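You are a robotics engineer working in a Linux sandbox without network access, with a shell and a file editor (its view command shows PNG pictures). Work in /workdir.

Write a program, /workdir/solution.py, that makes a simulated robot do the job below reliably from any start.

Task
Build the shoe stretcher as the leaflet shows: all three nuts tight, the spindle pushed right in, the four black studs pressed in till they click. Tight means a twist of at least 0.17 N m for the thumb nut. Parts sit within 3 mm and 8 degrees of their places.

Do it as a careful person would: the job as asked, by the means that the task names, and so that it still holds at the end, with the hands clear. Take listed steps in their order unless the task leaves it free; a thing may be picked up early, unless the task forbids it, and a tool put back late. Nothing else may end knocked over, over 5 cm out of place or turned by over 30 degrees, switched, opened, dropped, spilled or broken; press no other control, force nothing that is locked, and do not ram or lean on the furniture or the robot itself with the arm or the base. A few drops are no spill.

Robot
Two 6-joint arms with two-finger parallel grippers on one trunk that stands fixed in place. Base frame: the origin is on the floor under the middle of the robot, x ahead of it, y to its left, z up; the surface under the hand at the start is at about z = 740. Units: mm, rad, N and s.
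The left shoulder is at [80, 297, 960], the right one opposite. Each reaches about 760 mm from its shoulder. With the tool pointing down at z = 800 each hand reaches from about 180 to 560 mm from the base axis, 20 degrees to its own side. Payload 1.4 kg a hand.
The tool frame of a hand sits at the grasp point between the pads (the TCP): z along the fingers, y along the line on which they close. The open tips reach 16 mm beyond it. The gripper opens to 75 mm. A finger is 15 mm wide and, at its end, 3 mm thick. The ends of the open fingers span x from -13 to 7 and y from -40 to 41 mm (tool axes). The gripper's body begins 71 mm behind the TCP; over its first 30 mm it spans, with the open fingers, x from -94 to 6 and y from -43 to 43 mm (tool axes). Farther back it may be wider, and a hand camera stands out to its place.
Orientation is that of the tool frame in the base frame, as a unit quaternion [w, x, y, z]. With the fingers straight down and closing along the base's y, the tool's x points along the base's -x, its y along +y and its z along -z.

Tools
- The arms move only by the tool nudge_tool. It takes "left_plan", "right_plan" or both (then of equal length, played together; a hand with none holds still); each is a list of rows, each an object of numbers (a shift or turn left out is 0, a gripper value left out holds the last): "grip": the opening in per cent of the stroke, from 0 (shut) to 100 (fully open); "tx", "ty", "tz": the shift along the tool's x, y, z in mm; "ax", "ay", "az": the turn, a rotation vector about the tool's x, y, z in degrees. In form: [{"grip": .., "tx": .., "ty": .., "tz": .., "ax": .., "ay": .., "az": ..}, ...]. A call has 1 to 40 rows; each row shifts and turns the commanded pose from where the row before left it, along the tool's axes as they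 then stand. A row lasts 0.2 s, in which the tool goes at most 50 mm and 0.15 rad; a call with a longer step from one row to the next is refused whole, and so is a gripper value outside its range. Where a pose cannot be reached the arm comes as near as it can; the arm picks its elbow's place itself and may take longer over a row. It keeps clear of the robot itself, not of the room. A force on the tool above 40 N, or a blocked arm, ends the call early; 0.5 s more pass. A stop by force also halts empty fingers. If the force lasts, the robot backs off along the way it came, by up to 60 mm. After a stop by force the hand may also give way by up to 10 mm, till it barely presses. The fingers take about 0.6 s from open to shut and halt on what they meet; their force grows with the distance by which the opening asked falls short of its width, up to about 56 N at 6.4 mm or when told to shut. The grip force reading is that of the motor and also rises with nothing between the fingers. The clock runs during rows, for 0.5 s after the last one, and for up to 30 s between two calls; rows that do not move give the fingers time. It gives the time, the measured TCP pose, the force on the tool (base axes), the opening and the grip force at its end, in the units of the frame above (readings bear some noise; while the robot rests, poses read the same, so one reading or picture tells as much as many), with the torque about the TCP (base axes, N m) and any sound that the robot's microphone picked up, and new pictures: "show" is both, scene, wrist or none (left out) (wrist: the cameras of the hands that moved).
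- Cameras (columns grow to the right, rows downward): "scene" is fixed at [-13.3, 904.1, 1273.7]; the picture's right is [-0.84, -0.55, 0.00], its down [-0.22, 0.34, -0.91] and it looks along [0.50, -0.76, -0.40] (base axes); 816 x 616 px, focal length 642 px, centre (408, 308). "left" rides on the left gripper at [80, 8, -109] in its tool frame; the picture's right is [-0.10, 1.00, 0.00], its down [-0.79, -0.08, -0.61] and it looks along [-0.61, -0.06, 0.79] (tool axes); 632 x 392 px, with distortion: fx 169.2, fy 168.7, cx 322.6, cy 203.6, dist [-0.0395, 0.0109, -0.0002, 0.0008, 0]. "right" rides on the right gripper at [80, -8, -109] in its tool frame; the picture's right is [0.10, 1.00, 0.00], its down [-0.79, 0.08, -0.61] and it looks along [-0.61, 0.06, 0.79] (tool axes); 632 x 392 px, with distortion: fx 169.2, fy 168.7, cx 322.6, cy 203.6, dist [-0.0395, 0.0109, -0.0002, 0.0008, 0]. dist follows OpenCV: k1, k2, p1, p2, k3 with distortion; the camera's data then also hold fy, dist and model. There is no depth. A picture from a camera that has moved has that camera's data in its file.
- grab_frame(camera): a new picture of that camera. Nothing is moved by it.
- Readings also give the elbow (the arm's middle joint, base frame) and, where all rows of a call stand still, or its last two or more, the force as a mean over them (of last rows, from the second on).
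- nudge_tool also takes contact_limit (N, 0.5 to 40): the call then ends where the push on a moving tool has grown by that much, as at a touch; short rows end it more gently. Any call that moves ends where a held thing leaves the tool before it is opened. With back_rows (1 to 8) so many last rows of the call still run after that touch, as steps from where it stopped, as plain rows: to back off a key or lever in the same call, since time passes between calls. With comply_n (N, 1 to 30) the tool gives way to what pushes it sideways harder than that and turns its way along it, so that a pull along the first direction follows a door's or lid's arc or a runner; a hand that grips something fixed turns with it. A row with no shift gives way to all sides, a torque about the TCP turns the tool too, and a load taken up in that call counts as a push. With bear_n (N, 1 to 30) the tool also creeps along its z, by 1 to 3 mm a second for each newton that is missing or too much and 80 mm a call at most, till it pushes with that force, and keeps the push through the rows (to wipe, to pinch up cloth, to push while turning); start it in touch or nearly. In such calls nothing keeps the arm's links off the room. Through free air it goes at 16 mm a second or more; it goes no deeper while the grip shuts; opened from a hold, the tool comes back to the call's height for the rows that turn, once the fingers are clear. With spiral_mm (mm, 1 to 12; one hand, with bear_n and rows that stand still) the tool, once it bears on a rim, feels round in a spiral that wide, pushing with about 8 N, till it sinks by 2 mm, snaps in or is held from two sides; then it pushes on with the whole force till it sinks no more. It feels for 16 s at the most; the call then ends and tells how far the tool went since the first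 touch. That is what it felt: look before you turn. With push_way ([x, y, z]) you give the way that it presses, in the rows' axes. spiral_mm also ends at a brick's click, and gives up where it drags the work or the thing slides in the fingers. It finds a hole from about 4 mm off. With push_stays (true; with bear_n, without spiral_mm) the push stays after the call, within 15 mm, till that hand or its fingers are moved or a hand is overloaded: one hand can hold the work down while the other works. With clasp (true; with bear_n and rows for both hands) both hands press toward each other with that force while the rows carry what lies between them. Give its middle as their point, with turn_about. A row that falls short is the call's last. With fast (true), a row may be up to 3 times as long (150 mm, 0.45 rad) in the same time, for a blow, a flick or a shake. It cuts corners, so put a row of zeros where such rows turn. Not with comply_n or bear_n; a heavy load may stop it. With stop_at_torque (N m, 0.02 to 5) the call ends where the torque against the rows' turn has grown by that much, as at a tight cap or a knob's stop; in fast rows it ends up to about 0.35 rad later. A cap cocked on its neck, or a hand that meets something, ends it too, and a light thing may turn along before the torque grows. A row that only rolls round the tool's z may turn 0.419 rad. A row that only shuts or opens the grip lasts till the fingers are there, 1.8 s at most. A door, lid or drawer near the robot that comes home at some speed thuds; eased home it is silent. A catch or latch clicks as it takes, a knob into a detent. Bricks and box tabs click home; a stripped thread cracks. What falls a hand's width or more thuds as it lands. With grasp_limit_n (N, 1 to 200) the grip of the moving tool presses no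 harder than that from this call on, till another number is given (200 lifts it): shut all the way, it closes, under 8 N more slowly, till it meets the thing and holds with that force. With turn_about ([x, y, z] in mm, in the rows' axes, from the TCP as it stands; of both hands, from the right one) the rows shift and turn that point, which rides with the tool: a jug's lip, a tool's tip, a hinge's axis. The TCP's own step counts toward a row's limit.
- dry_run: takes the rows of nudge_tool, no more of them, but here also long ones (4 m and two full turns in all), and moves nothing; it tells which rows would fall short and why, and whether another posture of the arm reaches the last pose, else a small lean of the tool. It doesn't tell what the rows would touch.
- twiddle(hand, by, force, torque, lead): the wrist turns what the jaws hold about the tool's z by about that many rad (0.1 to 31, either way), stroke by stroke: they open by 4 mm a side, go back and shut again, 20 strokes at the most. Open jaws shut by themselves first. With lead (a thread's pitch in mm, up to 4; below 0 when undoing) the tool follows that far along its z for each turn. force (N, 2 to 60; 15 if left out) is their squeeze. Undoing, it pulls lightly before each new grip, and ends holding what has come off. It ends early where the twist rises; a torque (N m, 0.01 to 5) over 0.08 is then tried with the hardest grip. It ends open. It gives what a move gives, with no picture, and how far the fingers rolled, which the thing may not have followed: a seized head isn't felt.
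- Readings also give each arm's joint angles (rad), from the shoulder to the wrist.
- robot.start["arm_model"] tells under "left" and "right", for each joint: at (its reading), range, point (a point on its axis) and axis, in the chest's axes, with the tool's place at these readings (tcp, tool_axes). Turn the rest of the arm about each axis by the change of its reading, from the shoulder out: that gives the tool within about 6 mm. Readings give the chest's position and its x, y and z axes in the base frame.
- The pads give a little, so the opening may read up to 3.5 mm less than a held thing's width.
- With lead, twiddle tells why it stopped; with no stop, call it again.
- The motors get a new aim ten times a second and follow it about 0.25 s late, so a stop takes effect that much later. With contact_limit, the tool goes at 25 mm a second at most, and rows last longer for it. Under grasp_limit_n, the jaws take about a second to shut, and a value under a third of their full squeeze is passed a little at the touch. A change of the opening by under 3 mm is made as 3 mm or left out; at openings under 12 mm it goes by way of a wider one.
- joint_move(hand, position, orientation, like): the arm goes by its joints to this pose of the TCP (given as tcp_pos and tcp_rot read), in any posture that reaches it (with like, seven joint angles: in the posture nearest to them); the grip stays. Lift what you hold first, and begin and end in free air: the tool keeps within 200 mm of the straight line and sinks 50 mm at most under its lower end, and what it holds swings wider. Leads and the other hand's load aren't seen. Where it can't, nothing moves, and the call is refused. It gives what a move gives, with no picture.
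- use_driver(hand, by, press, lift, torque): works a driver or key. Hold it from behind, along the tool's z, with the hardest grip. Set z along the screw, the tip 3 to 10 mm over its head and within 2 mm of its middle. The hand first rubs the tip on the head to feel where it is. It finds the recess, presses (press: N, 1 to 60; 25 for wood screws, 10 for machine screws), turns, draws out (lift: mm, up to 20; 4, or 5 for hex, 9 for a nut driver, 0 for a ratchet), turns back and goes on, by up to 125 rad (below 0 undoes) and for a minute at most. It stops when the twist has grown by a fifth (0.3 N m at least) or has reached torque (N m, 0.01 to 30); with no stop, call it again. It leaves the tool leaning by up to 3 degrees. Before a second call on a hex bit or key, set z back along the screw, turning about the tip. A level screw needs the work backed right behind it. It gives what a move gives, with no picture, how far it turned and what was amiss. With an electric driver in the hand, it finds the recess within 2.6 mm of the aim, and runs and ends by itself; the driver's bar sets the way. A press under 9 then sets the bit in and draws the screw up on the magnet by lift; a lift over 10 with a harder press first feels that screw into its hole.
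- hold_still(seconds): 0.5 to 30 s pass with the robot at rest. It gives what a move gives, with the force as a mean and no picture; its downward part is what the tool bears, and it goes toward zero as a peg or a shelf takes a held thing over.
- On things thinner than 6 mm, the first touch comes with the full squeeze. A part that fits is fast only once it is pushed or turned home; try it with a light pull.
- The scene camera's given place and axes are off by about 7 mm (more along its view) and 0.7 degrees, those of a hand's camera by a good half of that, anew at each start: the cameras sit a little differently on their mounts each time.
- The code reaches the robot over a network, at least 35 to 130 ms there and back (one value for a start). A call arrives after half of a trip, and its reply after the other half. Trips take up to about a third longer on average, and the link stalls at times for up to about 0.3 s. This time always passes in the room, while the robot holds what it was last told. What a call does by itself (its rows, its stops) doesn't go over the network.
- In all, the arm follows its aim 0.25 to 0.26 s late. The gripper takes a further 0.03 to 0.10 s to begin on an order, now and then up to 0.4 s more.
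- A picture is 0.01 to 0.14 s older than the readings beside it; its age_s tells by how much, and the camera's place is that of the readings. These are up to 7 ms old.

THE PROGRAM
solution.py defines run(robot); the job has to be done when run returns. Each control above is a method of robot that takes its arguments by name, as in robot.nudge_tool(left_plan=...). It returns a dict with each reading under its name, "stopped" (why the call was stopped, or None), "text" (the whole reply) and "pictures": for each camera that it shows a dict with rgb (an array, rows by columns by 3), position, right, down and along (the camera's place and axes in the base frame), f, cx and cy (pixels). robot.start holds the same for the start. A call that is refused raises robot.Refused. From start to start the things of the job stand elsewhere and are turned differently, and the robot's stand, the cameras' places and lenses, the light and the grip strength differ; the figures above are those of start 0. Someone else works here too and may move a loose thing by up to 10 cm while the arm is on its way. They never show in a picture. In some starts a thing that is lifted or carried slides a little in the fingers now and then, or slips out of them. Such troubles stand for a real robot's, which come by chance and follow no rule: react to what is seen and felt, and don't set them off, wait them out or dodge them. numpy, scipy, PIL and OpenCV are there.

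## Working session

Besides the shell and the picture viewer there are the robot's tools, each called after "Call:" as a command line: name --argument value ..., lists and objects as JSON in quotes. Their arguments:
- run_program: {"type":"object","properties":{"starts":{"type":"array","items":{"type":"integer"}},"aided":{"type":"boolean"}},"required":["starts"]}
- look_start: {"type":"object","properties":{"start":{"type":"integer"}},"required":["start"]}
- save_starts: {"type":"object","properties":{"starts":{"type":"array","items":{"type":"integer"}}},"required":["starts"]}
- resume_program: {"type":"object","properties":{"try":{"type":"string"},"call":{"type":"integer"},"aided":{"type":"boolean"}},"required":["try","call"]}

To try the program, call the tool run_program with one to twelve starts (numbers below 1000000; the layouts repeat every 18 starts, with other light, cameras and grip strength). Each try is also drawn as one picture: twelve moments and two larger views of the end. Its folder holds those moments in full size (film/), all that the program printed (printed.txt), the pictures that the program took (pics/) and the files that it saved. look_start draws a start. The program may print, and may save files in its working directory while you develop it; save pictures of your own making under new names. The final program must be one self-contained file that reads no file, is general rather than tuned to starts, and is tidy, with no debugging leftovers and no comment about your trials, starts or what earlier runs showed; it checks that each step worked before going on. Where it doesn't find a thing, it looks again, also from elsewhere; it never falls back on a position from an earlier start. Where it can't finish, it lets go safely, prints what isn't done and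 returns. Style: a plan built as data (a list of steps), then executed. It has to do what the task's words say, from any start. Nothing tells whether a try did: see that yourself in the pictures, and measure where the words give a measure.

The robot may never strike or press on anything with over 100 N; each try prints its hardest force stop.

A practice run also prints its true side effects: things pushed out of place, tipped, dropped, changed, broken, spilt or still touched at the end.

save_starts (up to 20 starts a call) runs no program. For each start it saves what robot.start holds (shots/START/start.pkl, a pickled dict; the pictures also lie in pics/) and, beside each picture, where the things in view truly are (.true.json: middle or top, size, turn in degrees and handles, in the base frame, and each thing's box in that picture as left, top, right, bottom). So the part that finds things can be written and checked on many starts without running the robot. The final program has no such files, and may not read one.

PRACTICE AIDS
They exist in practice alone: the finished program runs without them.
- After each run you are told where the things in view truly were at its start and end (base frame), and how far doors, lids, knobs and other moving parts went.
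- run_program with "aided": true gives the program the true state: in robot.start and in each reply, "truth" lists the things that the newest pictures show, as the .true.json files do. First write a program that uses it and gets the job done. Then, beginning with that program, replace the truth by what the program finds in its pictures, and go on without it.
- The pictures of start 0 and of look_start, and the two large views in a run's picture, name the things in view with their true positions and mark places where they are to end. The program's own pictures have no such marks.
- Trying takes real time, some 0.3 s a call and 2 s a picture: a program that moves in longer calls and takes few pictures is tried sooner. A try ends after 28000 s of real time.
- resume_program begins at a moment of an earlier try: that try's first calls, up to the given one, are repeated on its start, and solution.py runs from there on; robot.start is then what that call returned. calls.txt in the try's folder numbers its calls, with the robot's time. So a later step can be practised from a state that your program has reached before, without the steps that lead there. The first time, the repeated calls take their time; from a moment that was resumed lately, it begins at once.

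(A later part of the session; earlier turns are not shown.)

```bash
cd /workdir/src; cat build.py; cat hook.py | head -190
```

```text
import sys,glob
parts=''.join(open(f).read() for f in sorted(glob.glob('/workdir/src/p[0-9]*.py')))
open('/workdir/dev/core.py','w').write(parts)
if len(sys.argv)>1:
    extra=''.join('\n\n'+open(f'/workdir/src/{a}.py').read() for a in sys.argv[1:] if a!='final')
    open('/workdir/solution.py','w').write(parts+extra)
TR=open('trace.txt','a',buffering=1)
def tr(*a): print(*a,file=TR)
class Tap:
    def __init__(s,robot):
        s.robot=robot; s.start=robot.start; s.Refused=robot.Refused; s.n=0; s.last=robot.start; s.truth=list(robot.start.get('truth',[])); s.replay=getattr(robot,'__dict__',{}).get('replay')
        s.f=None if s.replay else open('log.pk','wb'); s.dump('start',{},robot.start)
    def dump(s,name,k,r):
        if s.f:
            r=dict(r); r['pictures']={c:{**p,'rgb':cv2.imencode('.png',np.asarray(p['rgb']),[16,1])[1]} for c,p in (r.get('pictures') or {}).items()}
            pickle.dump((s.n,name,k,r),s.f); s.f.flush()
    def __getattr__(s,name):
        def f(**k):
            try: r=getattr(s.robot,name)(**k)
            except s.Refused as e:
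                s.n+=1; tr(f'#{s.n} REFUSED',name,e); s.dump(name,k,{'refused':str(e)}); raise
            s.n+=1; s.dump(name,k,r)
            if time.time()-T0>WALL and not s.replay: print('WALL LIMIT at',s.n); tr('WALL LIMIT'); raise Stop()
            if 'left_tcp_pos' in r: s.last=r
            if r.get('truth'): s.truth=r['truth']
            ex=[l for l in r['text'].split('\n') if l.strip() and not any(l.startswith(k) for k in ['t:','left_','right_','chest','left joints allow','right joints allow'])]
            if ex and name!='grab_frame': tr('#%d'%s.n,name,' | '.join(ex)[:200])
            return r
        return f
def N(b): return '#%d'%(b.hands[0].robot.n if hasattr(b,'hands') else b.robot.n)
def wrap(cls,name,before=None,after=None):
    old=getattr(cls,name)
    def f(s,*a,**k):
        if before: before(s,*a,**k)
        r=old(s,*a,**k)
        if after: after(s,r,*a,**k)
        return r
    setattr(cls,name,f)
def overlay(h,view):
    w=h.world
    if os.environ.get('NOV'): return
    os.makedirs('v',exist_ok=True)
    cv2.imwrite('v/%04d.jpg'%h.robot.n,drawview(view,[(t.shape,t.pose()) for t in w.things if t.kind!='leaflet' and norm(t.middle()-view.pose[:3,3])<600],2,[b for a in w.arms for b in a.bodies()])[:560],[1,88])
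def hstate(h): return f'F{h.force.round()} Mz{h.torque[2]:.2f} w{h.opening:.1f} lag{h.aim[:3,3]-h.reading[:3,3]}'
VIEWS=bool(os.environ.get('VIEWS'))
def miss(h,t):
    c=[u for u in h.robot.truth if NAMES.get(u['name'])==t.kind]
    if not c or t is not h.load: return ''
    u=min(c,key=lambda u:norm(t.middle()-u['centre'])); T=t.pose()
    return ' (dz%.0f tilt%.0f/%.0f)'%(t.middle()[2]-u['centre'][2],np.arccos(min(abs(T[2,2]),1))/DEG if t.kind!='spindle' else np.arcsin(T[2,0])/DEG,u['tilt'])
def _looked(h,r,*wanted):
    tr(N(h),' look',h.name[0],' '.join(f'{t.kind}:{str(o)[0]}{t.score:.2f}'+miss(h,t) for t,o in zip(wanted,r)))
    if VIEWS or False in r: overlay(h,h.view)
wrap(Hand,'look',after=_looked)
def _observed(w,r,arm,view,kinds,fallen=False,area=None):
    tr(N(arm),' observe',kinds if len(kinds)<5 else 'all',fallen,' '.join(f'{t.kind[:5]}{t.score:.2f}' for t in w.things if t.kind in kinds and not t.holder))
    if VIEWS or len(kinds)<5: overlay(arm,view)
wrap(World,'observe',after=_observed)
wrap(View,'roughness',after=lambda v,r,*a:tr('   roughness %.2f'%r))
def _chose(w,r,arm,view,t,poses,doubt,*a):
    tr(N(arm),' choose',t.kind,r,'%.2f'%t.score,'moved',move_of(inverse(poses[0])@t.pose())/np.repeat([DEG,1],3))
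    if VIEWS or not r: overlay(arm,view)
wrap(World,'choose',after=_chose)
wrap(World,'lose',before=lambda w,t:tr(N(w.arms[0]),' LOST',t.kind,show(t.pose())))
wrap(Bench,'rake',before=lambda s,t,h,a,b:tr(N(h),'hook',t.kind,show(t.pose()),h.name,showtool(a),b[:3,3]))
wrap(Routes,'first',after=lambda s,r:r and tr(N(r[0]),'plan',s.thing.kind,show(s.thing.pose()),r[0].name,showtool(s.thing.pose()@r[1].tool),'skew%.0f'%gap_between(r[1].tool,r[1].square)[1],'w%.0f o%.0f'%(r[1].width,r[2])))
wrap(Bench,'grasp',after=lambda b,r,h,t,g:tr(N(b),' grasped',t.kind,hstate(h),'off',(inverse(t.pose()@g.tool)@h.pose())[:3,3]))
wrap(Bench,'set_down',before=lambda b,h,T:tr(N(b),' set_down',h.load.kind,show(T)))
wrap(Bench,'choose_site',after=lambda b,r:tr(N(b),' site',show(r)))
wrap(Builder,'leave',after=lambda b,r,h,s,tw:tr(N(b),' left',s.kind,r,b.offset(b.occupant(s),s) if b.occupant(s) else None,'frame',show(b.frame().pose())))
import sys
_sight=Builder.sight
def _sight2(b,hand,*t):
    _sight(b,hand,*t)
    if sys._getframe(1).f_code.co_name=='slide_in': tr(N(b),' tip',((inverse(b.spot(BEARING_SEAT))@hand.pose()@shift(7,0,16))[:3,3]-(-10.8,0,7)).round(1),hand.name)
Builder.sight=_sight2
wrap(Builder,'tap',after=lambda b,r,s:tr(N(b),' tapped',s.kind,r))
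def _eased(h,r,goal,pace):
    b,seat=CUR.get('b'),CUR.get('seat')
    if seat and h.opening<2: tr(N(h),'  tip',carry(inverse(b.spot(seat)),carry(h.pose(),Z*16))-Z*SHAPES[seat.kind].vertices[:,2].max(),hstate(h))
wrap(Hand,'ease',after=_eased)
CUR={}
def _drove(h,r,aims,pace,opening=None,**k):
    b,seat=CUR.get('b'),CUR.get('seat')
    if pace<35 and seat and b.world.named('frame') and (h.load or (seat.kind=='nut' and 15<h.opening<25)):
        t=h.load or next((t for t in b.frame().riders() if t.kind==seat.kind and norm(b.offset(t,seat)[:2])<5),None)
        if t and t.kind==seat.kind and (norm(b.offset(t,seat)[:2])<15 or t.kind=='spindle'): tr(N(h),'   ',hstate(h),'off',b.offset(t,seat),'yaw%.0f'%yaw_of(h.pose()@DOWN))
wrap(Hand,'drive',after=_drove)
class _P(pickle.Pickler):
    def persistent_id(s,o):
        if isinstance(o,Tap): return ('robot',)
        if isinstance(o,Shape):
            for k,v in SHAPES.items():
                if v is o: return ('shape',k)
        if isinstance(o,View): return ('none',)
        if isinstance(o,type) and globals().get(o.__name__) is o and o.__module__==Thing.__module__: return ('cls',o.__name__)
class _U(pickle.Unpickler):
    def persistent_load(s,p): return {'robot':lambda:s.robot,'shape':lambda:SHAPES[p[1]],'none':lambda:None,'cls':lambda:globals()[p[1]]}[p[0]]()
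def _key(r): return '/workdir/w/ck/%.1f_%.1f_%.1f.pkl'%(r['t'],sum(r['left_tcp_pos']),sum(r['right_tcp_pos']))
def unpack(tap,name):
    u=_U(open(name,'rb')); u.robot=tap; tap.n,number,attempt,b=u.load(); return number,attempt,b
def carry_out(builder,name,operation,*details,first=0):
    tap=builder.hands[0].robot; CUR.update(b=builder,seat=details[0] if details else None)
    for builder.setbacks in range(first,ATTEMPTS):
        number=[s[0] for s in PLAN].index(name)
        tr(f'=== #{tap.n} t{tap.last["t"]:.0f} cpu{time.process_time():.0f}',name,builder.setbacks)
        if not tap.replay:
            os.makedirs('ck',exist_ok=True)
            for fn in (_key(tap.last),'ck/%04d.pkl'%tap.n):
                with open(fn,'wb') as f: _P(f).dump((tap.n,number,builder.setbacks,builder))
        try:
            if builder.setbacks: builder.recover()
            operation(builder,*details); return True
        except (Trouble, ArithmeticError, LookupError, ValueError) as trouble:
            if not isinstance(trouble,Trouble):
                import traceback; tr('CRASH',traceback.format_exc()); print('CRASH')
            tr(N(builder),'SETBACK',trouble); print(N(builder),name,':',trouble)
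    return False
def run(robot,ck=None):
    try: run_(robot,ck)
    except Stop: pass
    import resource; print('rss',resource.getrusage(resource.RUSAGE_SELF).ru_maxrss//1024,'wall',round(time.time()-T0))
def run_(robot,ck=None):
    tap=Tap(robot); number=attempt=0
    if not ck and tap.start['t']:
        num=lambda n:np.array(os.path.basename(n)[:-4].split('_'),float)
        ck='/workdir/w/ck/'+min(os.listdir('/workdir/w/ck'),key=lambda n:np.abs(num(n)-num(_key(tap.start))).sum()); print('restored',ck[14:],_key(tap.start)[14:])
    if ck: number,attempt,builder=unpack(tap,ck)
    else: builder=Builder(tap)
    if START>=1000 and START<2000 and not ck: return drop_test(builder,tap)
    if START>=2000 and START<3000 and not ck: return far_test(builder,tap)
    if START>=3000 and START<4000 and not ck: return flip_test(builder,tap)
    for step in PLAN[number:STOP_AT]:
        if not carry_out(builder,*step,first=attempt): print('NOT DONE from',step[0]); break
        attempt=0
    else: print('ALL DONE')
    builder.withdraw(); print('t',tap.last['t'],'calls',tap.n,'cpu',round(time.process_time()))
STOP_AT=None; T0=time.time(); WALL=4500
class Stop(BaseException): pass
try: START=int(os.getcwd().split('_start')[-1])
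except ValueError: START=-1
def far_test(b,tap):
    PLAN.append(('far',None)); carry_out(b,*PLAN[0])
    far=lambda:[t for t in b.world.things if t.kind in PARTS[1:] and not t.holder and min(norm((t.middle()-arm_base(s))[:2]) for s in (1,-1))>590]
    def fetch(b):
        b.put_away(); b.complete()
        while far():
            t=far()[0]; b.bring(lambda:b.nearest(t.kind,t.middle()),list); print('fetched',t.kind,tap.n); b.complete()
    print('ok' if carry_out(b,'far',fetch) else 'FAILED'); b.withdraw()
def flip_test(b,tap):
    PLAN.append(('flip',None)); carry_out(b,*PLAN[0]); PINCHES['nut'][1].fits=True
    def flip(b):
        b.put_away(); b.complete(); t=b.nearest('nut',np.array([380,0,740]))
        if t.pose()[2,2]>-.9 and not CUR.get('flipped'):
            stops=Routes(b,t,[]).stops[:3]; goals=lambda:[[S@spin(Z,a)@spin(X,180,t.shape.middle)] for S in stops for a in range(0,360,30)]
            LOOKS['nut'].rests=(-Z,Z,X)
            h,g=b.bring(lambda:b.nearest('nut',t.middle()),goals); LOOKS['nut'].rests=(Z,-Z,X); t=h.load; b.set_down(h,g[0]); print('flipped',tap.n)
            if t in b.world.things: b.world.lose(t)
            CUR['flipped']=t.middle()
        up=lambda:[[flat(x,y,yaw,TABLE+40)] for x,y in((380,150),(380,-150)) for yaw in range(0,360,60)]
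        PINCHES['nut'][1].fits=False
        h,g=b.bring(lambda:b.nearest('nut',CUR['flipped']),up); h.look(h.load); b.put_away(); print('upright',tap.n)
    print('ok' if carry_out(b,'flip',flip) else 'FAILED'); b.withdraw()
DROPS=[['link','stud','left toe','nut','wedge'],['spindle','nut','right toe','stud','link'],['heel','stud','bearing','link','left toe','nut']]
def drop_test(b,tap):
    b.survey(); CUR.update(b=b,seat=None); rng=np.random.default_rng(START)
    for kind in DROPS[START%3]:
        tr(f'=== #{tap.n} t{tap.last["t"]:.0f} drop',kind); b.setbacks=0
        try:
            goal=lambda:[[flat(x,y,yaw,TABLE+40)] for x,y in((380,150),(380,-150)) for yaw in range(0,360,60)]
            h,g=b.bring(lambda:b.nearest(kind,np.array([350,0,740])),goal)
            stops=Routes(b,h.load,[]).stops; spot=stops[0][:3,3]; T=h.pose(); T[:3,3]=(*spot[:2],TABLE+65)
            T=T@spin(Y,rng.uniform(-25,25))@spin(X,rng.uniform(-15,15))
            b.move(h,T); h.drive([shift(*rng.normal(size=2)*12)@h.aim],40,h.opening+20)
            if h.load: h.drop()
        except Trouble as e: tr(N(b),'SETBACK',e)
        for b.setbacks in (1,2):
            with open('ck/%04d.pkl'%tap.n,'wb') as f: _P(f).dump((tap.n,0,0,b))
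            try:
                b.recover(); lost=list(b.world.lost)
                b.complete(); t=b.nearest(kind,lost[0] if lost else np.array([350,0,740])); tr(N(b),'FOUND',kind,show(t.pose()),[(u['centre'],u['tilt']) for u in tap.truth if NAMES.get(u['name'])==kind])
                h,g=b.bring(lambda:b.nearest(kind,t.middle()),goal); tr(N(b),'RECOVERED',kind); print('recovered',kind)
                if kind=='stud': b.move(h,flat(300,-420*h.side*-1,0,TABLE+5)@inverse(h.load.local)); t=h.load; b.let_go(h,10); b.world.forget(t); COUNTS[kind]-=1
                else: b.put_away()
                break
            except Trouble as e:
                tr(N(b),'SETBACK',e); print(kind,e)
                if 'not found' in str(e): COUNTS[kind]-=1; b.world.lost.clear(); break
    b.withdraw()
os.makedirs('ck',exist_ok=True)
```

```bash
cd /workdir/src; export OMP_NUM_THREADS=1 OPENBLAS_NUM_THREADS=1; python build.py lab hook; cd ..; python -m py_compile solution.py && echo ok; python -m pyflakes dev/core.py 2>/dev/null | head; cat dev/sp.py; cat dev/sp2.py
```

```text
ok
# true place of the spindle and the wedge in frame axes: sp.py run from to
import sys; sys.path.insert(0,'/workdir/dev'); import lg, numpy as np
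L=lg.load(sys.argv[1]); a,b=int(sys.argv[2]),int(sys.argv[3]); last=None
for e in L:
    n={t['name']:t for t in e[3].get('truth') or []}
    if a<=e[0]<=b and e[1]=='grab_frame' and 'stretcher frame' in n:
        f=n['stretcher frame']; y=np.radians(f['yaw']); R=np.array([[np.cos(y),np.sin(y)],[-np.sin(y),np.cos(y)]]); s=f'#{e[0]} frame {f["centre"][:2]} {f["yaw"]:.0f} t{f.get("tilt",0):.0f}'
        for k in ('spindle','wedge','brass bearing'):
            if k in n:
                t=n[k]; p=R@(np.array(t['centre'][:2])-f['centre'][:2]); s+=f' | {k[:3]} {p[0]:.0f} {p[1]:.1f} {t["centre"][2]:.0f} y{(t["yaw"]-f["yaw"]+90)%180-90:.0f} t{t.get("tilt",0):.0f}'
        print(s)
import sys,glob,os,re; sys.path.insert(0,'/workdir/dev'); import lg, numpy as np
for d in sorted(sum((glob.glob('/workdir/runs/'+g) for g in sys.argv[1:]),[])):
    if not os.path.exists(d+'/log.pk'): continue
    T=open(d+'/trace.txt').read(); T=T[T.index('push the spindle in 0'):T.index('press the rear')]; L={e[0]:e for e in lg.load(os.path.basename(d))}; out=[]
    for m in re.finditer(r'#(\d+)  look \w frame:(\w)\S+ spindle:(\w)\S+ \(dz(\S+) tilt(\S+)/.*\n#\d+ .*off \[ *(\S+)',T):
        n={t['name']:t for t in L[int(m[1])][3].get('truth') or []}
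        for k in range(1,9):
            for t in L[int(m[1])-k][3].get('truth') or []: n.setdefault(t['name'],t)
        f,t=n['stretcher frame'],n['spindle']; y=np.radians(f['yaw']); p=np.array([[np.cos(y),np.sin(y)],[-np.sin(y),np.cos(y)]])@(np.array(t['centre'][:2])-f['centre'][:2])
        if p[0]>-200: continue
        r=np.radians(t['tilt']); pitch=(np.ptp(t['foot_top_z'])-26*(abs(np.cos(r))+abs(np.sin(r))))/2
        out.append(f"{m[2]}{m[3]} y{p[1]:.0f} z{t['centre'][2]-758.3:.0f} tip±{pitch:.1f} {'in' if float(m[6])>-178.5 else 'OUT'}")
    print(d[-12:],'; '.join(out),'pushes',len(re.findall(r'w[67]\.\d lag.*off \[ *-1[678]\d',T)),len(re.findall(r'w2[345]\.\d lag.*off \[ *-?\d\d?\.',T)))
```

Call:
run_program --starts '[157,158,159,160,161,162,163,166,167,170,173,174]' --aided true

```text
start 157: the program ran to its end; ended at 1166 s after 635 calls; force stops 0; side effects: none; picture: runs/035_start157/film.png
truly, at the start (base frame, mm): stretcher frame middle [379.0, -18.0, 766.0], turned -122.0 degrees; left toe block middle [636.0, -282.0, 758.0], turned -82.0 degrees; right toe block middle [542.0, -281.0, 758.0], turned -86.0 degrees; brass bearing middle [519.0, 39.0, 755.0], turned 56.0 degrees; wedge middle [691.0, 176.0, 760.0], turned 61.0 degrees; heel block middle [609.0, -132.0, 757.0], turned 64.0 degrees; link plate middle [560.0, 140.0, 760.0], turned -3.0 degrees; spindle middle [625.0, 216.0, 764.0], turned -93.0 degrees; pressure stud middle [375.0, -195.0, 758.0], turned -76.0 degrees; pressure stud middle [384.0, -230.0, 758.0], turned -76.0 degrees; pressure stud middle [392.0, -264.0, 758.0], turned -76.0 degrees; pressure stud middle [401.0, -299.0, 758.0], turned -76.0 degrees; thumb nut middle [528.0, -148.0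, 747.0], turned -131.0 degrees; thumb nut middle [486.0, -315.0, 747.0], turned 19.0 degrees; thumb nut middle [455.0, -438.0, 747.0], turned 64.0 degrees; black plug middle [362.0, -648.0, 746.0], turned -90.0 degrees
truly, at the end (base frame, mm): stretcher frame middle [353.0, 13.0, 766.0], turned -85.0 degrees; left toe block middle [382.0, -65.0, 762.0], turned -84.0 degrees; right toe block middle [338.0, -69.0, 762.0], turned -85.0 degrees; brass bearing middle [356.0, -14.0, 759.0], turned 95.0 degrees; wedge middle [359.0, -59.0, 764.0], turned -87.0 degrees; heel block middle [345.0, 104.0, 761.0], turned -85.0 degrees; link plate middle [355.0, -14.0, 777.0], turned -85.0 degrees; spindle middle [349.0, 59.0, 758.0], turned -85.0 degrees; pressure stud middle [334.0, -62.0, 783.0], turned 173.0 degrees; pressure stud middle [385.0, -57.0, 783.0], turned 127.0 degrees; pressure stud middle [347.0, -101.0, 779.0], turned 170.0 degrees; pressure stud middle [380.0, -98.0, 779.0], turned -68.0 degrees; thumb nut middle [332.0, -16.0, 786.0], turned 116.0 degrees; thumb nut middle [380.0, -12.0, 786.0], turned 127.0 degrees; thumb nut middle [359.0, 104.0, 785.0], turned -168.0 degrees; plug block middle [385.0, -248.0, 747.0], turned -74.0 degrees
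#277 tighten the right nut : the nut has been moved
ALL DONE
t 1165.5 calls 635 cpu 156
rss 779 wall 2302

start 158: the program ran to its end; ended at 1039 s after 596 calls; force stops 0; side effects: none; picture: runs/035_start158/film.png
truly, at the start (base frame, mm): stretcher frame middle [339.0, 54.0, 766.0], turned 114.0 degrees; left toe block middle [659.0, -290.0, 758.0], turned -61.0 degrees; right toe block middle [484.0, -362.0, 758.0], turned -73.0 degrees; brass bearing middle [446.0, -41.0, 755.0], turned 40.0 degrees; wedge middle [393.0, 250.0, 760.0], turned -128.0 degrees; heel block middle [440.0, -159.0, 757.0], turned -147.0 degrees; link plate middle [498.0, 209.0, 760.0], turned -15.0 degrees; spindle middle [579.0, 268.0, 764.0], turned -105.0 degrees; pressure stud middle [345.0, -198.0, 758.0], turned -117.0 degrees; pressure stud middle [329.0, -230.0, 758.0], turned -117.0 degrees; pressure stud middle [313.0, -262.0, 758.0], turned -117.0 degrees; pressure stud middle [297.0, -294.0, 758.0], turned -117.0 degrees; thumb nut middle [412.0, -240.0, 747.0], turned -40.0 degrees; thumb nut middle [517.0, -259.0, 747.0], turned -30.0 degrees; thumb nut middle [372.0, -427.0, 747.0], turned -98.0 degrees; black plug middle [312.0, -648.0, 746.0], turned -90.0 degrees
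truly, at the end (base frame, mm): stretcher frame middle [338.0, 15.0, 766.0], turned -95.0 degrees; left toe block middle [353.0, -67.0, 762.0], turned -95.0 degrees; right toe block middle [309.0, -63.0, 762.0], turned -95.0 degrees; brass bearing middle [335.0, -12.0, 759.0], turned 85.0 degrees; wedge middle [332.0, -56.0, 764.0], turned -97.0 degrees; heel block middle [346.0, 106.0, 761.0], turned -95.0 degrees; link plate middle [335.0, -12.0, 777.0], turned 85.0 degrees; spindle middle [342.0, 61.0, 758.0], turned -95.0 degrees; pressure stud middle [307.0, -55.0, 783.0], turned 130.0 degrees; pressure stud middle [357.0, -59.0, 783.0], turned 145.0 degrees; pressure stud middle [312.0, -95.0, 779.0], turned 130.0 degrees; pressure stud middle [345.0, -98.0, 779.0], turned -141.0 degrees; thumb nut middle [312.0, -10.0, 786.0], turned 99.0 degrees; thumb nut middle [360.0, -14.0, 786.0], turned -171.0 degrees; thumb nut middle [360.0, 104.0, 785.0], turned 73.0 degrees; plug block middle [318.0, -247.0, 747.0], turned -118.0 degrees
ALL DONE
t 1039.3 calls 596 cpu 126
rss 783 wall 2077

start 159: the program ran to its end; ended at 1073 s after 636 calls; force stops 0; side effects: none; picture: runs/035_start159/film.png
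truly, at the start (base frame, mm): stretcher frame middle [243.0, -5.0, 766.0], turned 91.0 degrees; left toe block middle [560.0, -98.0, 758.0], turned -89.0 degrees; right toe block middle [453.0, -248.0, 758.0], turned -97.0 degrees; brass bearing middle [522.0, 131.0, 755.0], turned 155.0 degrees; wedge middle [363.0, 43.0, 760.0], turned -15.0 degrees; heel block middle [413.0, 120.0, 757.0], turned 177.0 degrees; link plate middle [504.0, 271.0, 760.0], turned -8.0 degrees; spindle middle [576.0, 340.0, 764.0], turned -98.0 degrees; pressure stud middle [379.0, -232.0, 758.0], turned -90.0 degrees; pressure stud middle [378.0, -268.0, 758.0], turned -90.0 degrees; pressure stud middle [378.0, -304.0, 758.0], turned -90.0 degrees; pressure stud middle [378.0, -340.0, 758.0], turned -90.0 degrees; thumb nut middle [372.0, -26.0, 747.0], turned -65.0 degrees; thumb nut middle [263.0, -194.0, 747.0], turned 120.0 degrees; thumb nut middle [310.0, -193.0, 747.0], turned -103.0 degrees; plug block middle [378.0, -286.0, 747.0], turned -90.0 degrees
truly, at the end (base frame, mm): stretcher frame middle [309.0, 16.0, 766.0], turned -90.0 degrees; left toe block middle [331.0, -64.0, 762.0], turned -90.0 degrees; right toe block middle [287.0, -64.0, 762.0], turned -90.0 degrees; brass bearing middle [308.0, -11.0, 759.0], turned 90.0 degrees; wedge middle [309.0, -56.0, 764.0], turned -90.0 degrees; heel block middle [309.0, 108.0, 761.0], turned -90.0 degrees; link plate middle [309.0, -11.0, 777.0], turned 90.0 degrees; spindle middle [309.0, 62.0, 758.0], turned -90.0 degrees; pressure stud middle [284.0, -56.0, 783.0], turned -104.0 degrees; pressure stud middle [334.0, -56.0, 783.0], turned -89.0 degrees; pressure stud middle [293.0, -96.0, 779.0], turned -106.0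 degrees; pressure stud middle [325.0, -96.0, 779.0], turned -121.0 degrees; thumb nut middle [323.0, 106.0, 785.0], turned -163.0 degrees; thumb nut middle [333.0, -11.0, 786.0], turned 179.0 degrees; thumb nut middle [285.0, -11.0, 786.0], turned -137.0 degrees; plug block middle [376.0, -287.0, 747.0], turned -91.0 degrees
ALL DONE
t 1073.4 calls 636 cpu 135
rss 761 wall 2113

start 160: the program ran to its end; ended at 1129 s after 615 calls; force stops 0; side effects: none; picture: runs/035_start160/film.png
truly, at the start (base frame, mm): stretcher frame middle [459.0, 90.0, 766.0], turned 93.0 degrees; left toe block middle [602.0, -234.0, 758.0], turned -75.0 degrees; right toe block middle [512.0, -218.0, 758.0], turned -94.0 degrees; brass bearing middle [305.0, 73.0, 755.0], turned -159.0 degrees; wedge middle [289.0, 358.0, 760.0], turned -129.0 degrees; heel block middle [363.0, 264.0, 757.0], turned -7.0 degrees; link plate middle [525.0, 283.0, 760.0], turned 20.0 degrees; spindle middle [556.0, 379.0, 764.0], turned -70.0 degrees; pressure stud middle [294.0, -161.0, 758.0], turned -90.0 degrees; pressure stud middle [294.0, -197.0, 758.0], turned -90.0 degrees; pressure stud middle [294.0, -233.0, 758.0], turned -90.0 degrees; pressure stud middle [294.0, -269.0, 758.0], turned -90.0 degrees; thumb nut middle [348.0, -124.0, 747.0], turned -39.0 degrees; thumb nut middle [382.0, -181.0, 747.0], turned 106.0 degrees; thumb nut middle [496.0, -372.0, 747.0], turned -173.0 degrees; black plug middle [312.0, -548.0, 746.0], turned -90.0 degrees
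truly, at the end (base frame, mm): stretcher frame middle [399.0, 78.0, 766.0], turned -77.0 degrees; left toe block middle [438.0, 5.0, 762.0], turned -77.0 degrees; right toe block middle [396.0, -5.0, 762.0], turned -77.0 degrees; brass bearing middle [405.0, 51.0, 759.0], turned 103.0 degrees; wedge middle [415.0, 8.0, 764.0], turned -78.0 degrees; heel block middle [378.0, 168.0, 761.0], turned -77.0 degrees; link plate middle [405.0, 52.0, 777.0], turned 103.0 degrees; spindle middle [388.0, 123.0, 758.0], turned -77.0 degrees; pressure stud middle [391.0, 2.0, 783.0], turned 133.0 degrees; pressure stud middle [440.0, 13.0, 783.0], turned 118.0 degrees; pressure stud middle [409.0, -35.0, 779.0], turned 133.0 degrees; pressure stud middle [440.0, -28.0, 779.0], turned 133.0 degrees; thumb nut middle [382.0, 46.0, 786.0], turned -120.0 degrees; thumb nut middle [429.0, 57.0, 786.0], turned -81.0 degrees; thumb nut middle [392.0, 169.0, 785.0], turned 32.0 degrees; plug block middle [292.0, -215.0, 747.0], turned -90.0 degrees
#64 fit the left toe block : the fingers did not get down beside the left toe
ALL DONE
t 1129.1 calls 615 cpu 152
rss 771 wall 2136

start 161: the program ran to its end; ended at 1135 s after 626 calls; force stops 0; side effects: none; picture: runs/035_start161/film.png
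truly, at the start (base frame, mm): stretcher frame middle [427.0, 1.0, 766.0], turned 24.0 degrees; left toe block middle [607.0, -265.0, 758.0], turned -107.0 degrees; right toe block middle [491.0, -349.0, 758.0], turned -91.0 degrees; brass bearing middle [299.0, 217.0, 755.0], turned 163.0 degrees; wedge middle [348.0, 223.0, 760.0], turned 73.0 degrees; heel block middle [275.0, 129.0, 757.0], turned 161.0 degrees; link plate middle [512.0, 160.0, 760.0], turned 11.0 degrees; spindle middle [556.0, 250.0, 764.0], turned -79.0 degrees; pressure stud middle [290.0, -169.0, 758.0], turned -82.0 degrees; pressure stud middle [295.0, -205.0, 758.0], turned -82.0 degrees; pressure stud middle [300.0, -240.0, 758.0], turned -82.0 degrees; pressure stud middle [305.0, -276.0, 758.0], turned -82.0 degrees; thumb nut middle [466.0, -201.0, 747.0], turned -96.0 degrees; thumb nut middle [361.0, -195.0, 747.0], turned 145.0 degrees; thumb nut middle [415.0, -336.0, 747.0], turned -41.0 degrees; plug block middle [298.0, -222.0, 747.0], turned -82.0 degrees
truly, at the end (base frame, mm): stretcher frame middle [379.0, 22.0, 766.0], turned -81.0 degrees; left toe block middle [413.0, -54.0, 762.0], turned -81.0 degrees; right toe block middle [370.0, -61.0, 762.0], turned -81.0 degrees; brass bearing middle [383.0, -5.0, 759.0], turned 99.0 degrees; wedge middle [390.0, -49.0, 764.0], turned -83.0 degrees; heel block middle [364.0, 113.0, 761.0], turned -81.0 degrees; link plate middle [382.0, -5.0, 777.0], turned 99.0 degrees; spindle middle [372.0, 67.0, 758.0], turned -81.0 degrees; pressure stud middle [365.0, -54.0, 783.0], turned 122.0 degrees; pressure stud middle [415.0, -46.0, 783.0], turned 114.0 degrees; pressure stud middle [380.0, -92.0, 779.0], turned -140.0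 degrees; pressure stud middle [412.0, -87.0, 779.0], turned 114.0 degrees; thumb nut middle [407.0, -1.0, 786.0], turned -170.0 degrees; thumb nut middle [359.0, -8.0, 786.0], turned 102.0 degrees; thumb nut middle [378.0, 113.0, 785.0], turned -73.0 degrees; plug block middle [296.0, -223.0, 747.0], turned -82.0 degrees
#68 fit the left toe block : the fingers did not get down beside the left toe
ALL DONE
t 1134.8 calls 626 cpu 144
rss 759 wall 2298

start 162: the program ran to its end; ended at 1218 s after 647 calls; force stops 0; side effects: none; picture: runs/035_start162/film.png
truly, at the start (base frame, mm): stretcher frame middle [473.0, 122.0, 766.0], turned -100.0 degrees; left toe block middle [648.0, -169.0, 758.0], turned -105.0 degrees; right toe block middle [549.0, -120.0, 758.0], turned -106.0 degrees; brass bearing middle [715.0, 503.0, 755.0], turned -21.0 degrees; wedge middle [409.0, 319.0, 760.0], turned 163.0 degrees; heel block middle [481.0, 387.0, 757.0], turned -124.0 degrees; link plate middle [592.0, 283.0, 760.0], turned -3.0 degrees; spindle middle [658.0, 359.0, 764.0], turned -93.0 degrees; pressure stud middle [334.0, -91.0, 758.0], turned -90.0 degrees; pressure stud middle [334.0, -127.0, 758.0], turned -90.0 degrees; pressure stud middle [334.0, -163.0, 758.0], turned -90.0 degrees; pressure stud middle [333.0, -199.0, 758.0], turned -90.0 degrees; thumb nut middle [424.0, -143.0, 747.0], turned 97.0 degrees; thumb nut middle [421.0, -74.0, 747.0], turned 131.0 degrees; thumb nut middle [477.0, -318.0, 747.0], turned -124.0 degrees; black plug middle [362.0, -498.0, 746.0], turned -90.0 degrees
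truly, at the end (base frame, mm): stretcher frame middle [364.0, 129.0, 766.0], turned -87.0 degrees; left toe block middle [390.0, 50.0, 762.0], turned -87.0 degrees; right toe block middle [347.0, 47.0, 762.0], turned -87.0 degrees; brass bearing middle [366.0, 102.0, 759.0], turned -87.0 degrees; wedge middle [368.0, 57.0, 764.0], turned -88.0 degrees; heel block middle [359.0, 221.0, 761.0], turned -87.0 degrees; link plate middle [365.0, 103.0, 777.0], turned -87.0 degrees; spindle middle [362.0, 175.0, 758.0], turned -87.0 degrees; pressure stud middle [343.0, 55.0, 783.0], turned 139.0 degrees; pressure stud middle [393.0, 58.0, 783.0], turned 154.0 degrees; pressure stud middle [354.0, 16.0, 779.0], turned -176.0 degrees; pressure stud middle [386.0, 18.0, 779.0], turned 123.0 degrees; thumb nut middle [389.0, 103.0, 786.0], turned -25.0 degrees; thumb nut middle [342.0, 101.0, 786.0], turned -112.0 degrees; thumb nut middle [372.0, 220.0, 785.0], turned -114.0 degrees; plug block middle [331.0, -147.0, 747.0], turned -90.0 degrees
#37 fit the right toe block : the fingers did not get down beside the right toe
#46 fit the right toe block : the fingers did not get down beside the right toe
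ALL DONE
t 1218.4 calls 647 cpu 175
rss 787 wall 2306

start 163: the program ran to its end; ended at 1203 s after 699 calls; force stops 0; side effects: none; picture: runs/035_start163/film.png
truly, at the start (base frame, mm): stretcher frame middle [328.0, 138.0, 766.0], turned -178.0 degrees; left toe block middle [563.0, -359.0, 758.0], turned -82.0 degrees; right toe block middle [448.0, -304.0, 758.0], turned -87.0 degrees; brass bearing middle [370.0, 43.0, 755.0], turned -62.0 degrees; wedge middle [283.0, 206.0, 760.0], turned 104.0 degrees; heel block middle [458.0, -39.0, 757.0], turned -155.0 degrees; link plate middle [528.0, 137.0, 760.0], turned 8.0 degrees; spindle middle [577.0, 224.0, 764.0], turned -82.0 degrees; pressure stud middle [237.0, -305.0, 758.0], turned -85.0 degrees; pressure stud middle [241.0, -340.0, 758.0], turned -85.0 degrees; pressure stud middle [244.0, -376.0, 758.0], turned -85.0 degrees; pressure stud middle [247.0, -412.0, 758.0], turned -85.0 degrees; thumb nut middle [348.0, -224.0, 747.0], turned -131.0 degrees; thumb nut middle [278.0, -235.0, 747.0], turned -63.0 degrees; thumb nut middle [380.0, -408.0, 747.0], turned -80.0 degrees; plug block middle [242.0, -358.0, 747.0], turned -85.0 degrees
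truly, at the end (base frame, mm): stretcher frame middle [283.0, -2.0, 766.0], turned -86.0 degrees; left toe block middle [310.0, -81.0, 762.0], turned -86.0 degrees; right toe block middle [267.0, -84.0, 762.0], turned -86.0 degrees; brass bearing middle [285.0, -29.0, 759.0], turned -87.0 degrees; wedge middle [288.0, -74.0, 764.0], turned -87.0 degrees; heel block middle [277.0, 90.0, 761.0], turned -86.0 degrees; link plate middle [285.0, -29.0, 777.0], turned 94.0 degrees; spindle middle [280.0, 44.0, 758.0], turned -86.0 degrees; pressure stud middle [263.0, -76.0, 783.0], turned 53.0 degrees; pressure stud middle [313.0, -73.0, 783.0], turned -56.0 degrees; pressure stud middle [275.0, -115.0, 779.0], turned 109.0 degrees; pressure stud middle [307.0, -113.0, 779.0], turned -57.0 degrees; thumb nut middle [309.0, -28.0, 786.0], turned 166.0 degrees; thumb nut middle [261.0, -31.0, 786.0], turned -17.0 degrees; thumb nut middle [291.0, 88.0, 785.0], turned -134.0 degrees; plug block middle [241.0, -357.0, 747.0], turned -85.0 degrees
ALL DONE
t 1202.7 calls 699 cpu 140
rss 779 wall 2387

start 166: the program ran to its end; ended at 1056 s after 613 calls; force stops 0; side effects: none; picture: runs/035_start166/film.png
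truly, at the start (base frame, mm): stretcher frame middle [455.0, -56.0, 766.0], turned -8.0 degrees; left toe block middle [612.0, -354.0, 758.0], turned -127.0 degrees; right toe block middle [500.0, -205.0, 758.0], turned -104.0 degrees; brass bearing middle [316.0, 305.0, 755.0], turned -38.0 degrees; wedge middle [427.0, 73.0, 760.0], turned 17.0 degrees; heel block middle [419.0, 398.0, 757.0], turned 160.0 degrees; link plate middle [560.0, 147.0, 760.0], turned 9.0 degrees; spindle middle [608.0, 235.0, 764.0], turned -81.0 degrees; pressure stud middle [298.0, -223.0, 758.0], turned -95.0 degrees; pressure stud middle [295.0, -259.0, 758.0], turned -95.0 degrees; pressure stud middle [292.0, -295.0, 758.0], turned -95.0 degrees; pressure stud middle [288.0, -330.0, 758.0], turned -95.0 degrees; thumb nut middle [422.0, -211.0, 747.0], turned -46.0 degrees; thumb nut middle [366.0, -246.0, 747.0], turned 168.0 degrees; thumb nut middle [356.0, -339.0, 747.0], turned 147.0 degrees; plug block middle [293.0, -277.0, 747.0], turned -95.0 degrees
truly, at the end (base frame, mm): stretcher frame middle [318.0, 5.0, 766.0], turned -92.0 degrees; left toe block middle [337.0, -76.0, 762.0], turned -92.0 degrees; right toe block middle [294.0, -75.0, 762.0], turned -92.0 degrees; brass bearing middle [317.0, -22.0, 759.0], turned -92.0 degrees; wedge middle [315.0, -67.0, 764.0], turned -93.0 degrees; heel block middle [321.0, 97.0, 761.0], turned -92.0 degrees; link plate middle [317.0, -22.0, 777.0], turned 88.0 degrees; spindle middle [320.0, 51.0, 758.0], turned -92.0 degrees; pressure stud middle [290.0, -66.0, 783.0], turned 133.0 degrees; pressure stud middle [341.0, -68.0, 783.0], turned -48.0 degrees; pressure stud middle [298.0, -107.0, 779.0], turned -47.0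 degrees; pressure stud middle [331.0, -108.0, 779.0], turned 118.0 degrees; thumb nut middle [293.0, -21.0, 786.0], turned -6.0 degrees; thumb nut middle [341.0, -23.0, 786.0], turned -76.0 degrees; thumb nut middle [335.0, 95.0, 785.0], turned 87.0 degrees; plug block middle [292.0, -277.0, 747.0], turned -96.0 degrees
#68 fit the left toe block : the left toe slipped out
ALL DONE
t 1055.7 calls 613 cpu 132
rss 797 wall 2103

start 167: the program ran to its end; ended at 1185 s after 647 calls; force stops 0; side effects: none; picture: runs/035_start167/film.png
truly, at the start (base frame, mm): stretcher frame middle [557.0, -126.0, 766.0], turned 47.0 degrees; left toe block middle [616.0, -358.0, 758.0], turned -94.0 degrees; right toe block middle [498.0, -361.0, 758.0], turned -107.0 degrees; brass bearing middle [653.0, 147.0, 755.0], turned -141.0 degrees; wedge middle [683.0, 309.0, 760.0], turned 178.0 degrees; heel block middle [317.0, 33.0, 757.0], turned -33.0 degrees; link plate middle [526.0, 125.0, 760.0], turned 0.0 degrees; spindle middle [586.0, 204.0, 764.0], turned -90.0 degrees; pressure stud middle [340.0, -242.0, 758.0], turned -91.0 degrees; pressure stud middle [339.0, -278.0, 758.0], turned -91.0 degrees; pressure stud middle [339.0, -314.0, 758.0], turned -91.0 degrees; pressure stud middle [338.0, -350.0, 758.0], turned -91.0 degrees; thumb nut middle [315.0, -129.0, 747.0], turned -78.0 degrees; thumb nut middle [521.0, -261.0, 747.0], turned -80.0 degrees; thumb nut middle [397.0, -379.0, 747.0], turned -102.0 degrees; plug block middle [339.0, -296.0, 747.0], turned -91.0 degrees
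truly, at the end (base frame, mm): stretcher frame middle [411.0, -6.0, 766.0], turned -93.0 degrees; left toe block middle [428.0, -87.0, 762.0], turned -93.0 degrees; right toe block middle [386.0, -85.0, 762.0], turned -93.0 degrees; brass bearing middle [409.0, -33.0, 759.0], turned -92.0 degrees; wedge middle [408.0, -78.0, 764.0], turned -93.0 degrees; heel block middle [415.0, 86.0, 761.0], turned -92.0 degrees; link plate middle [410.0, -32.0, 777.0], turned 87.0 degrees; spindle middle [413.0, 40.0, 758.0], turned -93.0 degrees; pressure stud middle [382.0, -77.0, 783.0], turned -168.0 degrees; pressure stud middle [432.0, -79.0, 783.0], turned -123.0 degrees; pressure stud middle [389.0, -117.0, 779.0], turned 148.0 degrees; pressure stud middle [421.0, -119.0, 779.0], turned 147.0 degrees; thumb nut middle [386.0, -32.0, 786.0], turned -108.0 degrees; thumb nut middle [434.0, -34.0, 786.0], turned 140.0 degrees; thumb nut middle [429.0, 83.0, 785.0], turned -48.0 degrees; plug block middle [337.0, -296.0, 747.0], turned -91.0 degrees
ALL DONE
t 1184.6 calls 647 cpu 166
rss 819 wall 2394

start 170: the program ran to its end; ended at 1407 s after 738 calls; force stops 0; side effects: none; picture: runs/035_start170/film.png
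truly, at the start (base frame, mm): stretcher frame middle [545.0, 51.0, 766.0], turned 105.0 degrees; left toe block middle [721.0, -158.0, 758.0], turned -66.0 degrees; right toe block middle [587.0, -254.0, 758.0], turned -74.0 degrees; brass bearing middle [437.0, 97.0, 755.0], turned 12.0 degrees; wedge middle [484.0, 262.0, 760.0], turned 172.0 degrees; heel block middle [422.0, -10.0, 757.0], turned 87.0 degrees; link plate middle [613.0, 263.0, 760.0], turned -25.0 degrees; spindle middle [703.0, 309.0, 764.0], turned -115.0 degrees; pressure stud middle [408.0, -144.0, 758.0], turned -77.0 degrees; pressure stud middle [416.0, -179.0, 758.0], turned -77.0 degrees; pressure stud middle [424.0, -214.0, 758.0], turned -77.0 degrees; pressure stud middle [432.0, -249.0, 758.0], turned -77.0 degrees; thumb nut middle [603.0, -128.0, 747.0], turned 72.0 degrees; thumb nut middle [450.0, -310.0, 747.0], turned -164.0 degrees; thumb nut middle [557.0, -434.0, 747.0], turned 139.0 degrees; black plug middle [412.0, -598.0, 746.0], turned -90.0 degrees
truly, at the end (base frame, mm): stretcher frame middle [416.0, 71.0, 766.0], turned -85.0 degrees; left toe block middle [445.0, -7.0, 762.0], turned -85.0 degrees; right toe block middle [402.0, -11.0, 762.0], turned -85.0 degrees; brass bearing middle [419.0, 44.0, 759.0], turned -85.0 degrees; wedge middle [423.0, -1.0, 764.0], turned -85.0 degrees; heel block middle [408.0, 163.0, 761.0], turned -85.0 degrees; link plate middle [419.0, 44.0, 777.0], turned -85.0 degrees; spindle middle [412.0, 117.0, 758.0], turned -85.0 degrees; pressure stud middle [398.0, -4.0, 783.0], turned 170.0 degrees; pressure stud middle [447.0, 1.0, 783.0], turned -26.0 degrees; pressure stud middle [411.0, -43.0, 779.0], turned -115.0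 degrees; pressure stud middle [442.0, -40.0, 779.0], turned 140.0 degrees; thumb nut middle [395.0, 42.0, 786.0], turned -13.0 degrees; thumb nut middle [442.0, 46.0, 786.0], turned 24.0 degrees; thumb nut middle [422.0, 162.0, 785.0], turned -113.0 degrees; plug block middle [417.0, -197.0, 747.0], turned -77.0 degrees
#295 fit the heel block : the heel did not go in
#461 tighten the left nut : the nut did not go in
ALL DONE
t 1407.2 calls 738 cpu 180
rss 780 wall 2715

start 173: the program ran to its end; ended at 1084 s after 610 calls; force stops 0; side effects: none; picture: runs/035_start173/film.png
truly, at the start (base frame, mm): stretcher frame middle [495.0, -68.0, 766.0], turned 2.0 degrees; left toe block middle [638.0, -241.0, 758.0], turned -110.0 degrees; right toe block middle [544.0, -229.0, 758.0], turned -95.0 degrees; brass bearing middle [489.0, 132.0, 755.0], turned -95.0 degrees; wedge middle [450.0, 329.0, 760.0], turned 128.0 degrees; heel block middle [664.0, 142.0, 757.0], turned 64.0 degrees; link plate middle [592.0, 309.0, 760.0], turned -3.0 degrees; spindle middle [658.0, 385.0, 764.0], turned -93.0 degrees; pressure stud middle [343.0, -172.0, 758.0], turned -79.0 degrees; pressure stud middle [349.0, -207.0, 758.0], turned -79.0 degrees; pressure stud middle [356.0, -243.0, 758.0], turned -79.0 degrees; pressure stud middle [363.0, -278.0, 758.0], turned -79.0 degrees; thumb nut middle [433.0, -160.0, 747.0], turned -57.0 degrees; thumb nut middle [483.0, -177.0, 747.0], turned 154.0 degrees; thumb nut middle [430.0, -372.0, 747.0], turned 37.0 degrees; plug block middle [353.0, -225.0, 747.0], turned -79.0 degrees
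truly, at the end (base frame, mm): stretcher frame middle [365.0, 36.0, 766.0], turned -88.0 degrees; left toe block middle [390.0, -44.0, 762.0], turned -87.0 degrees; right toe block middle [347.0, -46.0, 762.0], turned -88.0 degrees; brass bearing middle [366.0, 8.0, 759.0], turned 92.0 degrees; wedge middle [368.0, -36.0, 764.0], turned -90.0 degrees; heel block middle [361.0, 128.0, 761.0], turned -89.0 degrees; link plate middle [366.0, 8.0, 777.0], turned -88.0 degrees; spindle middle [363.0, 82.0, 758.0], turned -88.0 degrees; pressure stud middle [343.0, -38.0, 783.0], turned 137.0 degrees; pressure stud middle [393.0, -36.0, 783.0], turned -177.0 degrees; pressure stud middle [354.0, -77.0, 779.0], turned -42.0 degrees; pressure stud middle [386.0, -76.0, 779.0], turned 137.0 degrees; thumb nut middle [342.0, 8.0, 786.0], turned -49.0 degrees; thumb nut middle [390.0, 10.0, 786.0], turned 77.0 degrees; thumb nut middle [375.0, 126.0, 785.0], turned 142.0 degrees; plug block middle [349.0, -226.0, 747.0], turned -80.0 degrees
ALL DONE
t 1083.6 calls 610 cpu 133
rss 776 wall 2182

start 174: the program ran to its end; ended at 1048 s after 567 calls; force stops 0; side effects: none; picture: runs/035_start174/film.png
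truly, at the start (base frame, mm): stretcher frame middle [540.0, -91.0, 766.0], turned 117.0 degrees; left toe block middle [731.0, -337.0, 758.0], turned -106.0 degrees; right toe block middle [532.0, -331.0, 758.0], turned -82.0 degrees; brass bearing middle [343.0, 121.0, 755.0], turned -103.0 degrees; wedge middle [336.0, -33.0, 760.0], turned 41.0 degrees; heel block middle [402.0, 191.0, 757.0], turned -24.0 degrees; link plate middle [577.0, 171.0, 760.0], turned -21.0 degrees; spindle middle [663.0, 223.0, 764.0], turned -111.0 degrees; pressure stud middle [344.0, -305.0, 758.0], turned -90.0 degrees; pressure stud middle [344.0, -341.0, 758.0], turned -90.0 degrees; pressure stud middle [344.0, -377.0, 758.0], turned -90.0 degrees; pressure stud middle [344.0, -413.0, 758.0], turned -90.0 degrees; thumb nut middle [466.0, -248.0, 747.0], turned 13.0 degrees; thumb nut middle [449.0, -377.0, 747.0], turned 102.0 degrees; thumb nut middle [476.0, -453.0, 747.0], turned 56.0 degrees; plug block middle [344.0, -359.0, 747.0], turned -90.0 degrees
truly, at the end (base frame, mm): stretcher frame middle [418.0, -15.0, 766.0], turned -98.0 degrees; left toe block middle [428.0, -98.0, 762.0], turned -98.0 degrees; right toe block middle [385.0, -92.0, 762.0], turned -98.0 degrees; brass bearing middle [413.0, -42.0, 759.0], turned -98.0 degrees; wedge middle [408.0, -87.0, 764.0], turned -101.0 degrees; heel block middle [430.0, 76.0, 761.0], turned -98.0 degrees; link plate middle [414.0, -41.0, 777.0], turned -98.0 degrees; spindle middle [424.0, 31.0, 758.0], turned -98.0 degrees; pressure stud middle [382.0, -83.0, 783.0], turned 141.0 degrees; pressure stud middle [386.0, -124.0, 779.0], turned -67.0 degrees; thumb nut middle [390.0, -38.0, 786.0], turned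 -69.0 degrees; thumb nut middle [438.0, -45.0, 786.0], turned 22.0 degrees; thumb nut middle [444.0, 72.0, 785.0], turned 36.0 degrees; plug block middle [341.0, -358.0, 747.0], turned -90.0 degrees
ALL DONE
t 1048.0 calls 567 cpu 144
rss 799 wall 2115
```

```bash
cd /workdir; export OMP_NUM_THREADS=1 OPENBLAS_NUM_THREADS=1; ulimit -v 3500000; cat dev/fin2.py; timeout 500 python dev/fin2.py '035_*'; timeout 500 python dev/sp2.py '035_*'
```

```text
import sys,glob,os; sys.path.insert(0,'/workdir/dev'); import lg, numpy as np
for d in sorted(glob.glob('/workdir/runs/'+sys.argv[1])):
    if not os.path.exists(d+'/log.pk'): continue
    L=lg.load(os.path.basename(d)); seen={}; snaps=sum('snap' in e[3].get('text','') for e in L)
    for e in L:
        tr=e[3].get('truth') or []; f=[t for t in tr if t['name']=='stretcher frame']
        if not f: continue
        f=f[0]; a=np.radians(f['yaw']); R=np.array([[np.cos(a),np.sin(a)],[-np.sin(a),np.cos(a)]])
        for t in tr:
            p=R@(np.array(t['centre'][:2])-f['centre'][:2])
            if t['name'] in('pressure stud','thumb nut') and abs(p[0])<125 and abs(p[1])<30 and t['centre'][2]<795:
                key=min([(27,24),(27,-24),(-90,13.5),(72,25),(72,-25),(112,16),(112,-16)],key=lambda k:np.linalg.norm(p-k))
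                if np.linalg.norm(p-key)<4: seen[key]=f"{t['centre'][2]:.0f}"+('t' if t.get('tilt',0)>3 else '')
    print(os.path.basename(d),'snaps',snaps,[seen.get(k) for k in [(27,24),(27,-24),(-90,13.5),(72,25),(72,-25),(112,16),(112,-16)]])
035_start157 snaps 4 ['786', '786', '785', '783', '783', '779', '779']
035_start158 snaps 4 ['786', '786', '785', '783', '783', '779', '779']
035_start159 snaps 4 ['786', '786', '785', '783', '783', '779', '779']
035_start160 snaps 4 ['786', '786', '785', '783', '783', '779', '779']
035_start161 snaps 4 ['786', '786', '785', '783', '783', '779', '779']
035_start162 snaps 4 ['786', '786', '785', '783', '783', '779', '779']
035_start163 snaps 5 ['786', '786', '785', '783', '783', '779', '779']
035_start166 snaps 5 ['786', '786', '785', '783', '783', '779', '779']
035_start167 snaps 4 ['786', '786', '785', '783', '783', '779', '779']
035_start170 snaps 4 ['786', '786', '785', '783', '783', '779', '779']
035_start173 snaps 4 ['786', '786', '785', '783', '783', '779', '779']
035_start174 snaps 4 ['786', '786', '785', '783', '783', '779', '779']
035_start157 NT y-2 z3 tip±-0.1 in pushes 1 5
035_start158 NT y-0 z3 tip±0.2 in pushes 1 5
035_start159 NT y0 z3 tip±1.5 in pushes 1 5
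035_start160 NT y0 z3 tip±1.0 OUT pushes 7 5
035_start161 NT y0 z4 tip±1.0 in pushes 1 6
035_start162 NT y1 z2 tip±1.6 in pushes 2 5
035_start163 NT y-1 z3 tip±1.0 in pushes 2 5
035_start166 NT y-1 z2 tip±2.0 in pushes 1 5
035_start167 NT y2 z2 tip±0.0 in pushes 2 5
035_start170 NT y-1 z3 tip±2.3 in pushes 2 5
035_start173 NT y-2 z2 tip±2.1 in pushes 1 5
035_start174 NT y-3 z2 tip±0.1 in pushes 1 5
```

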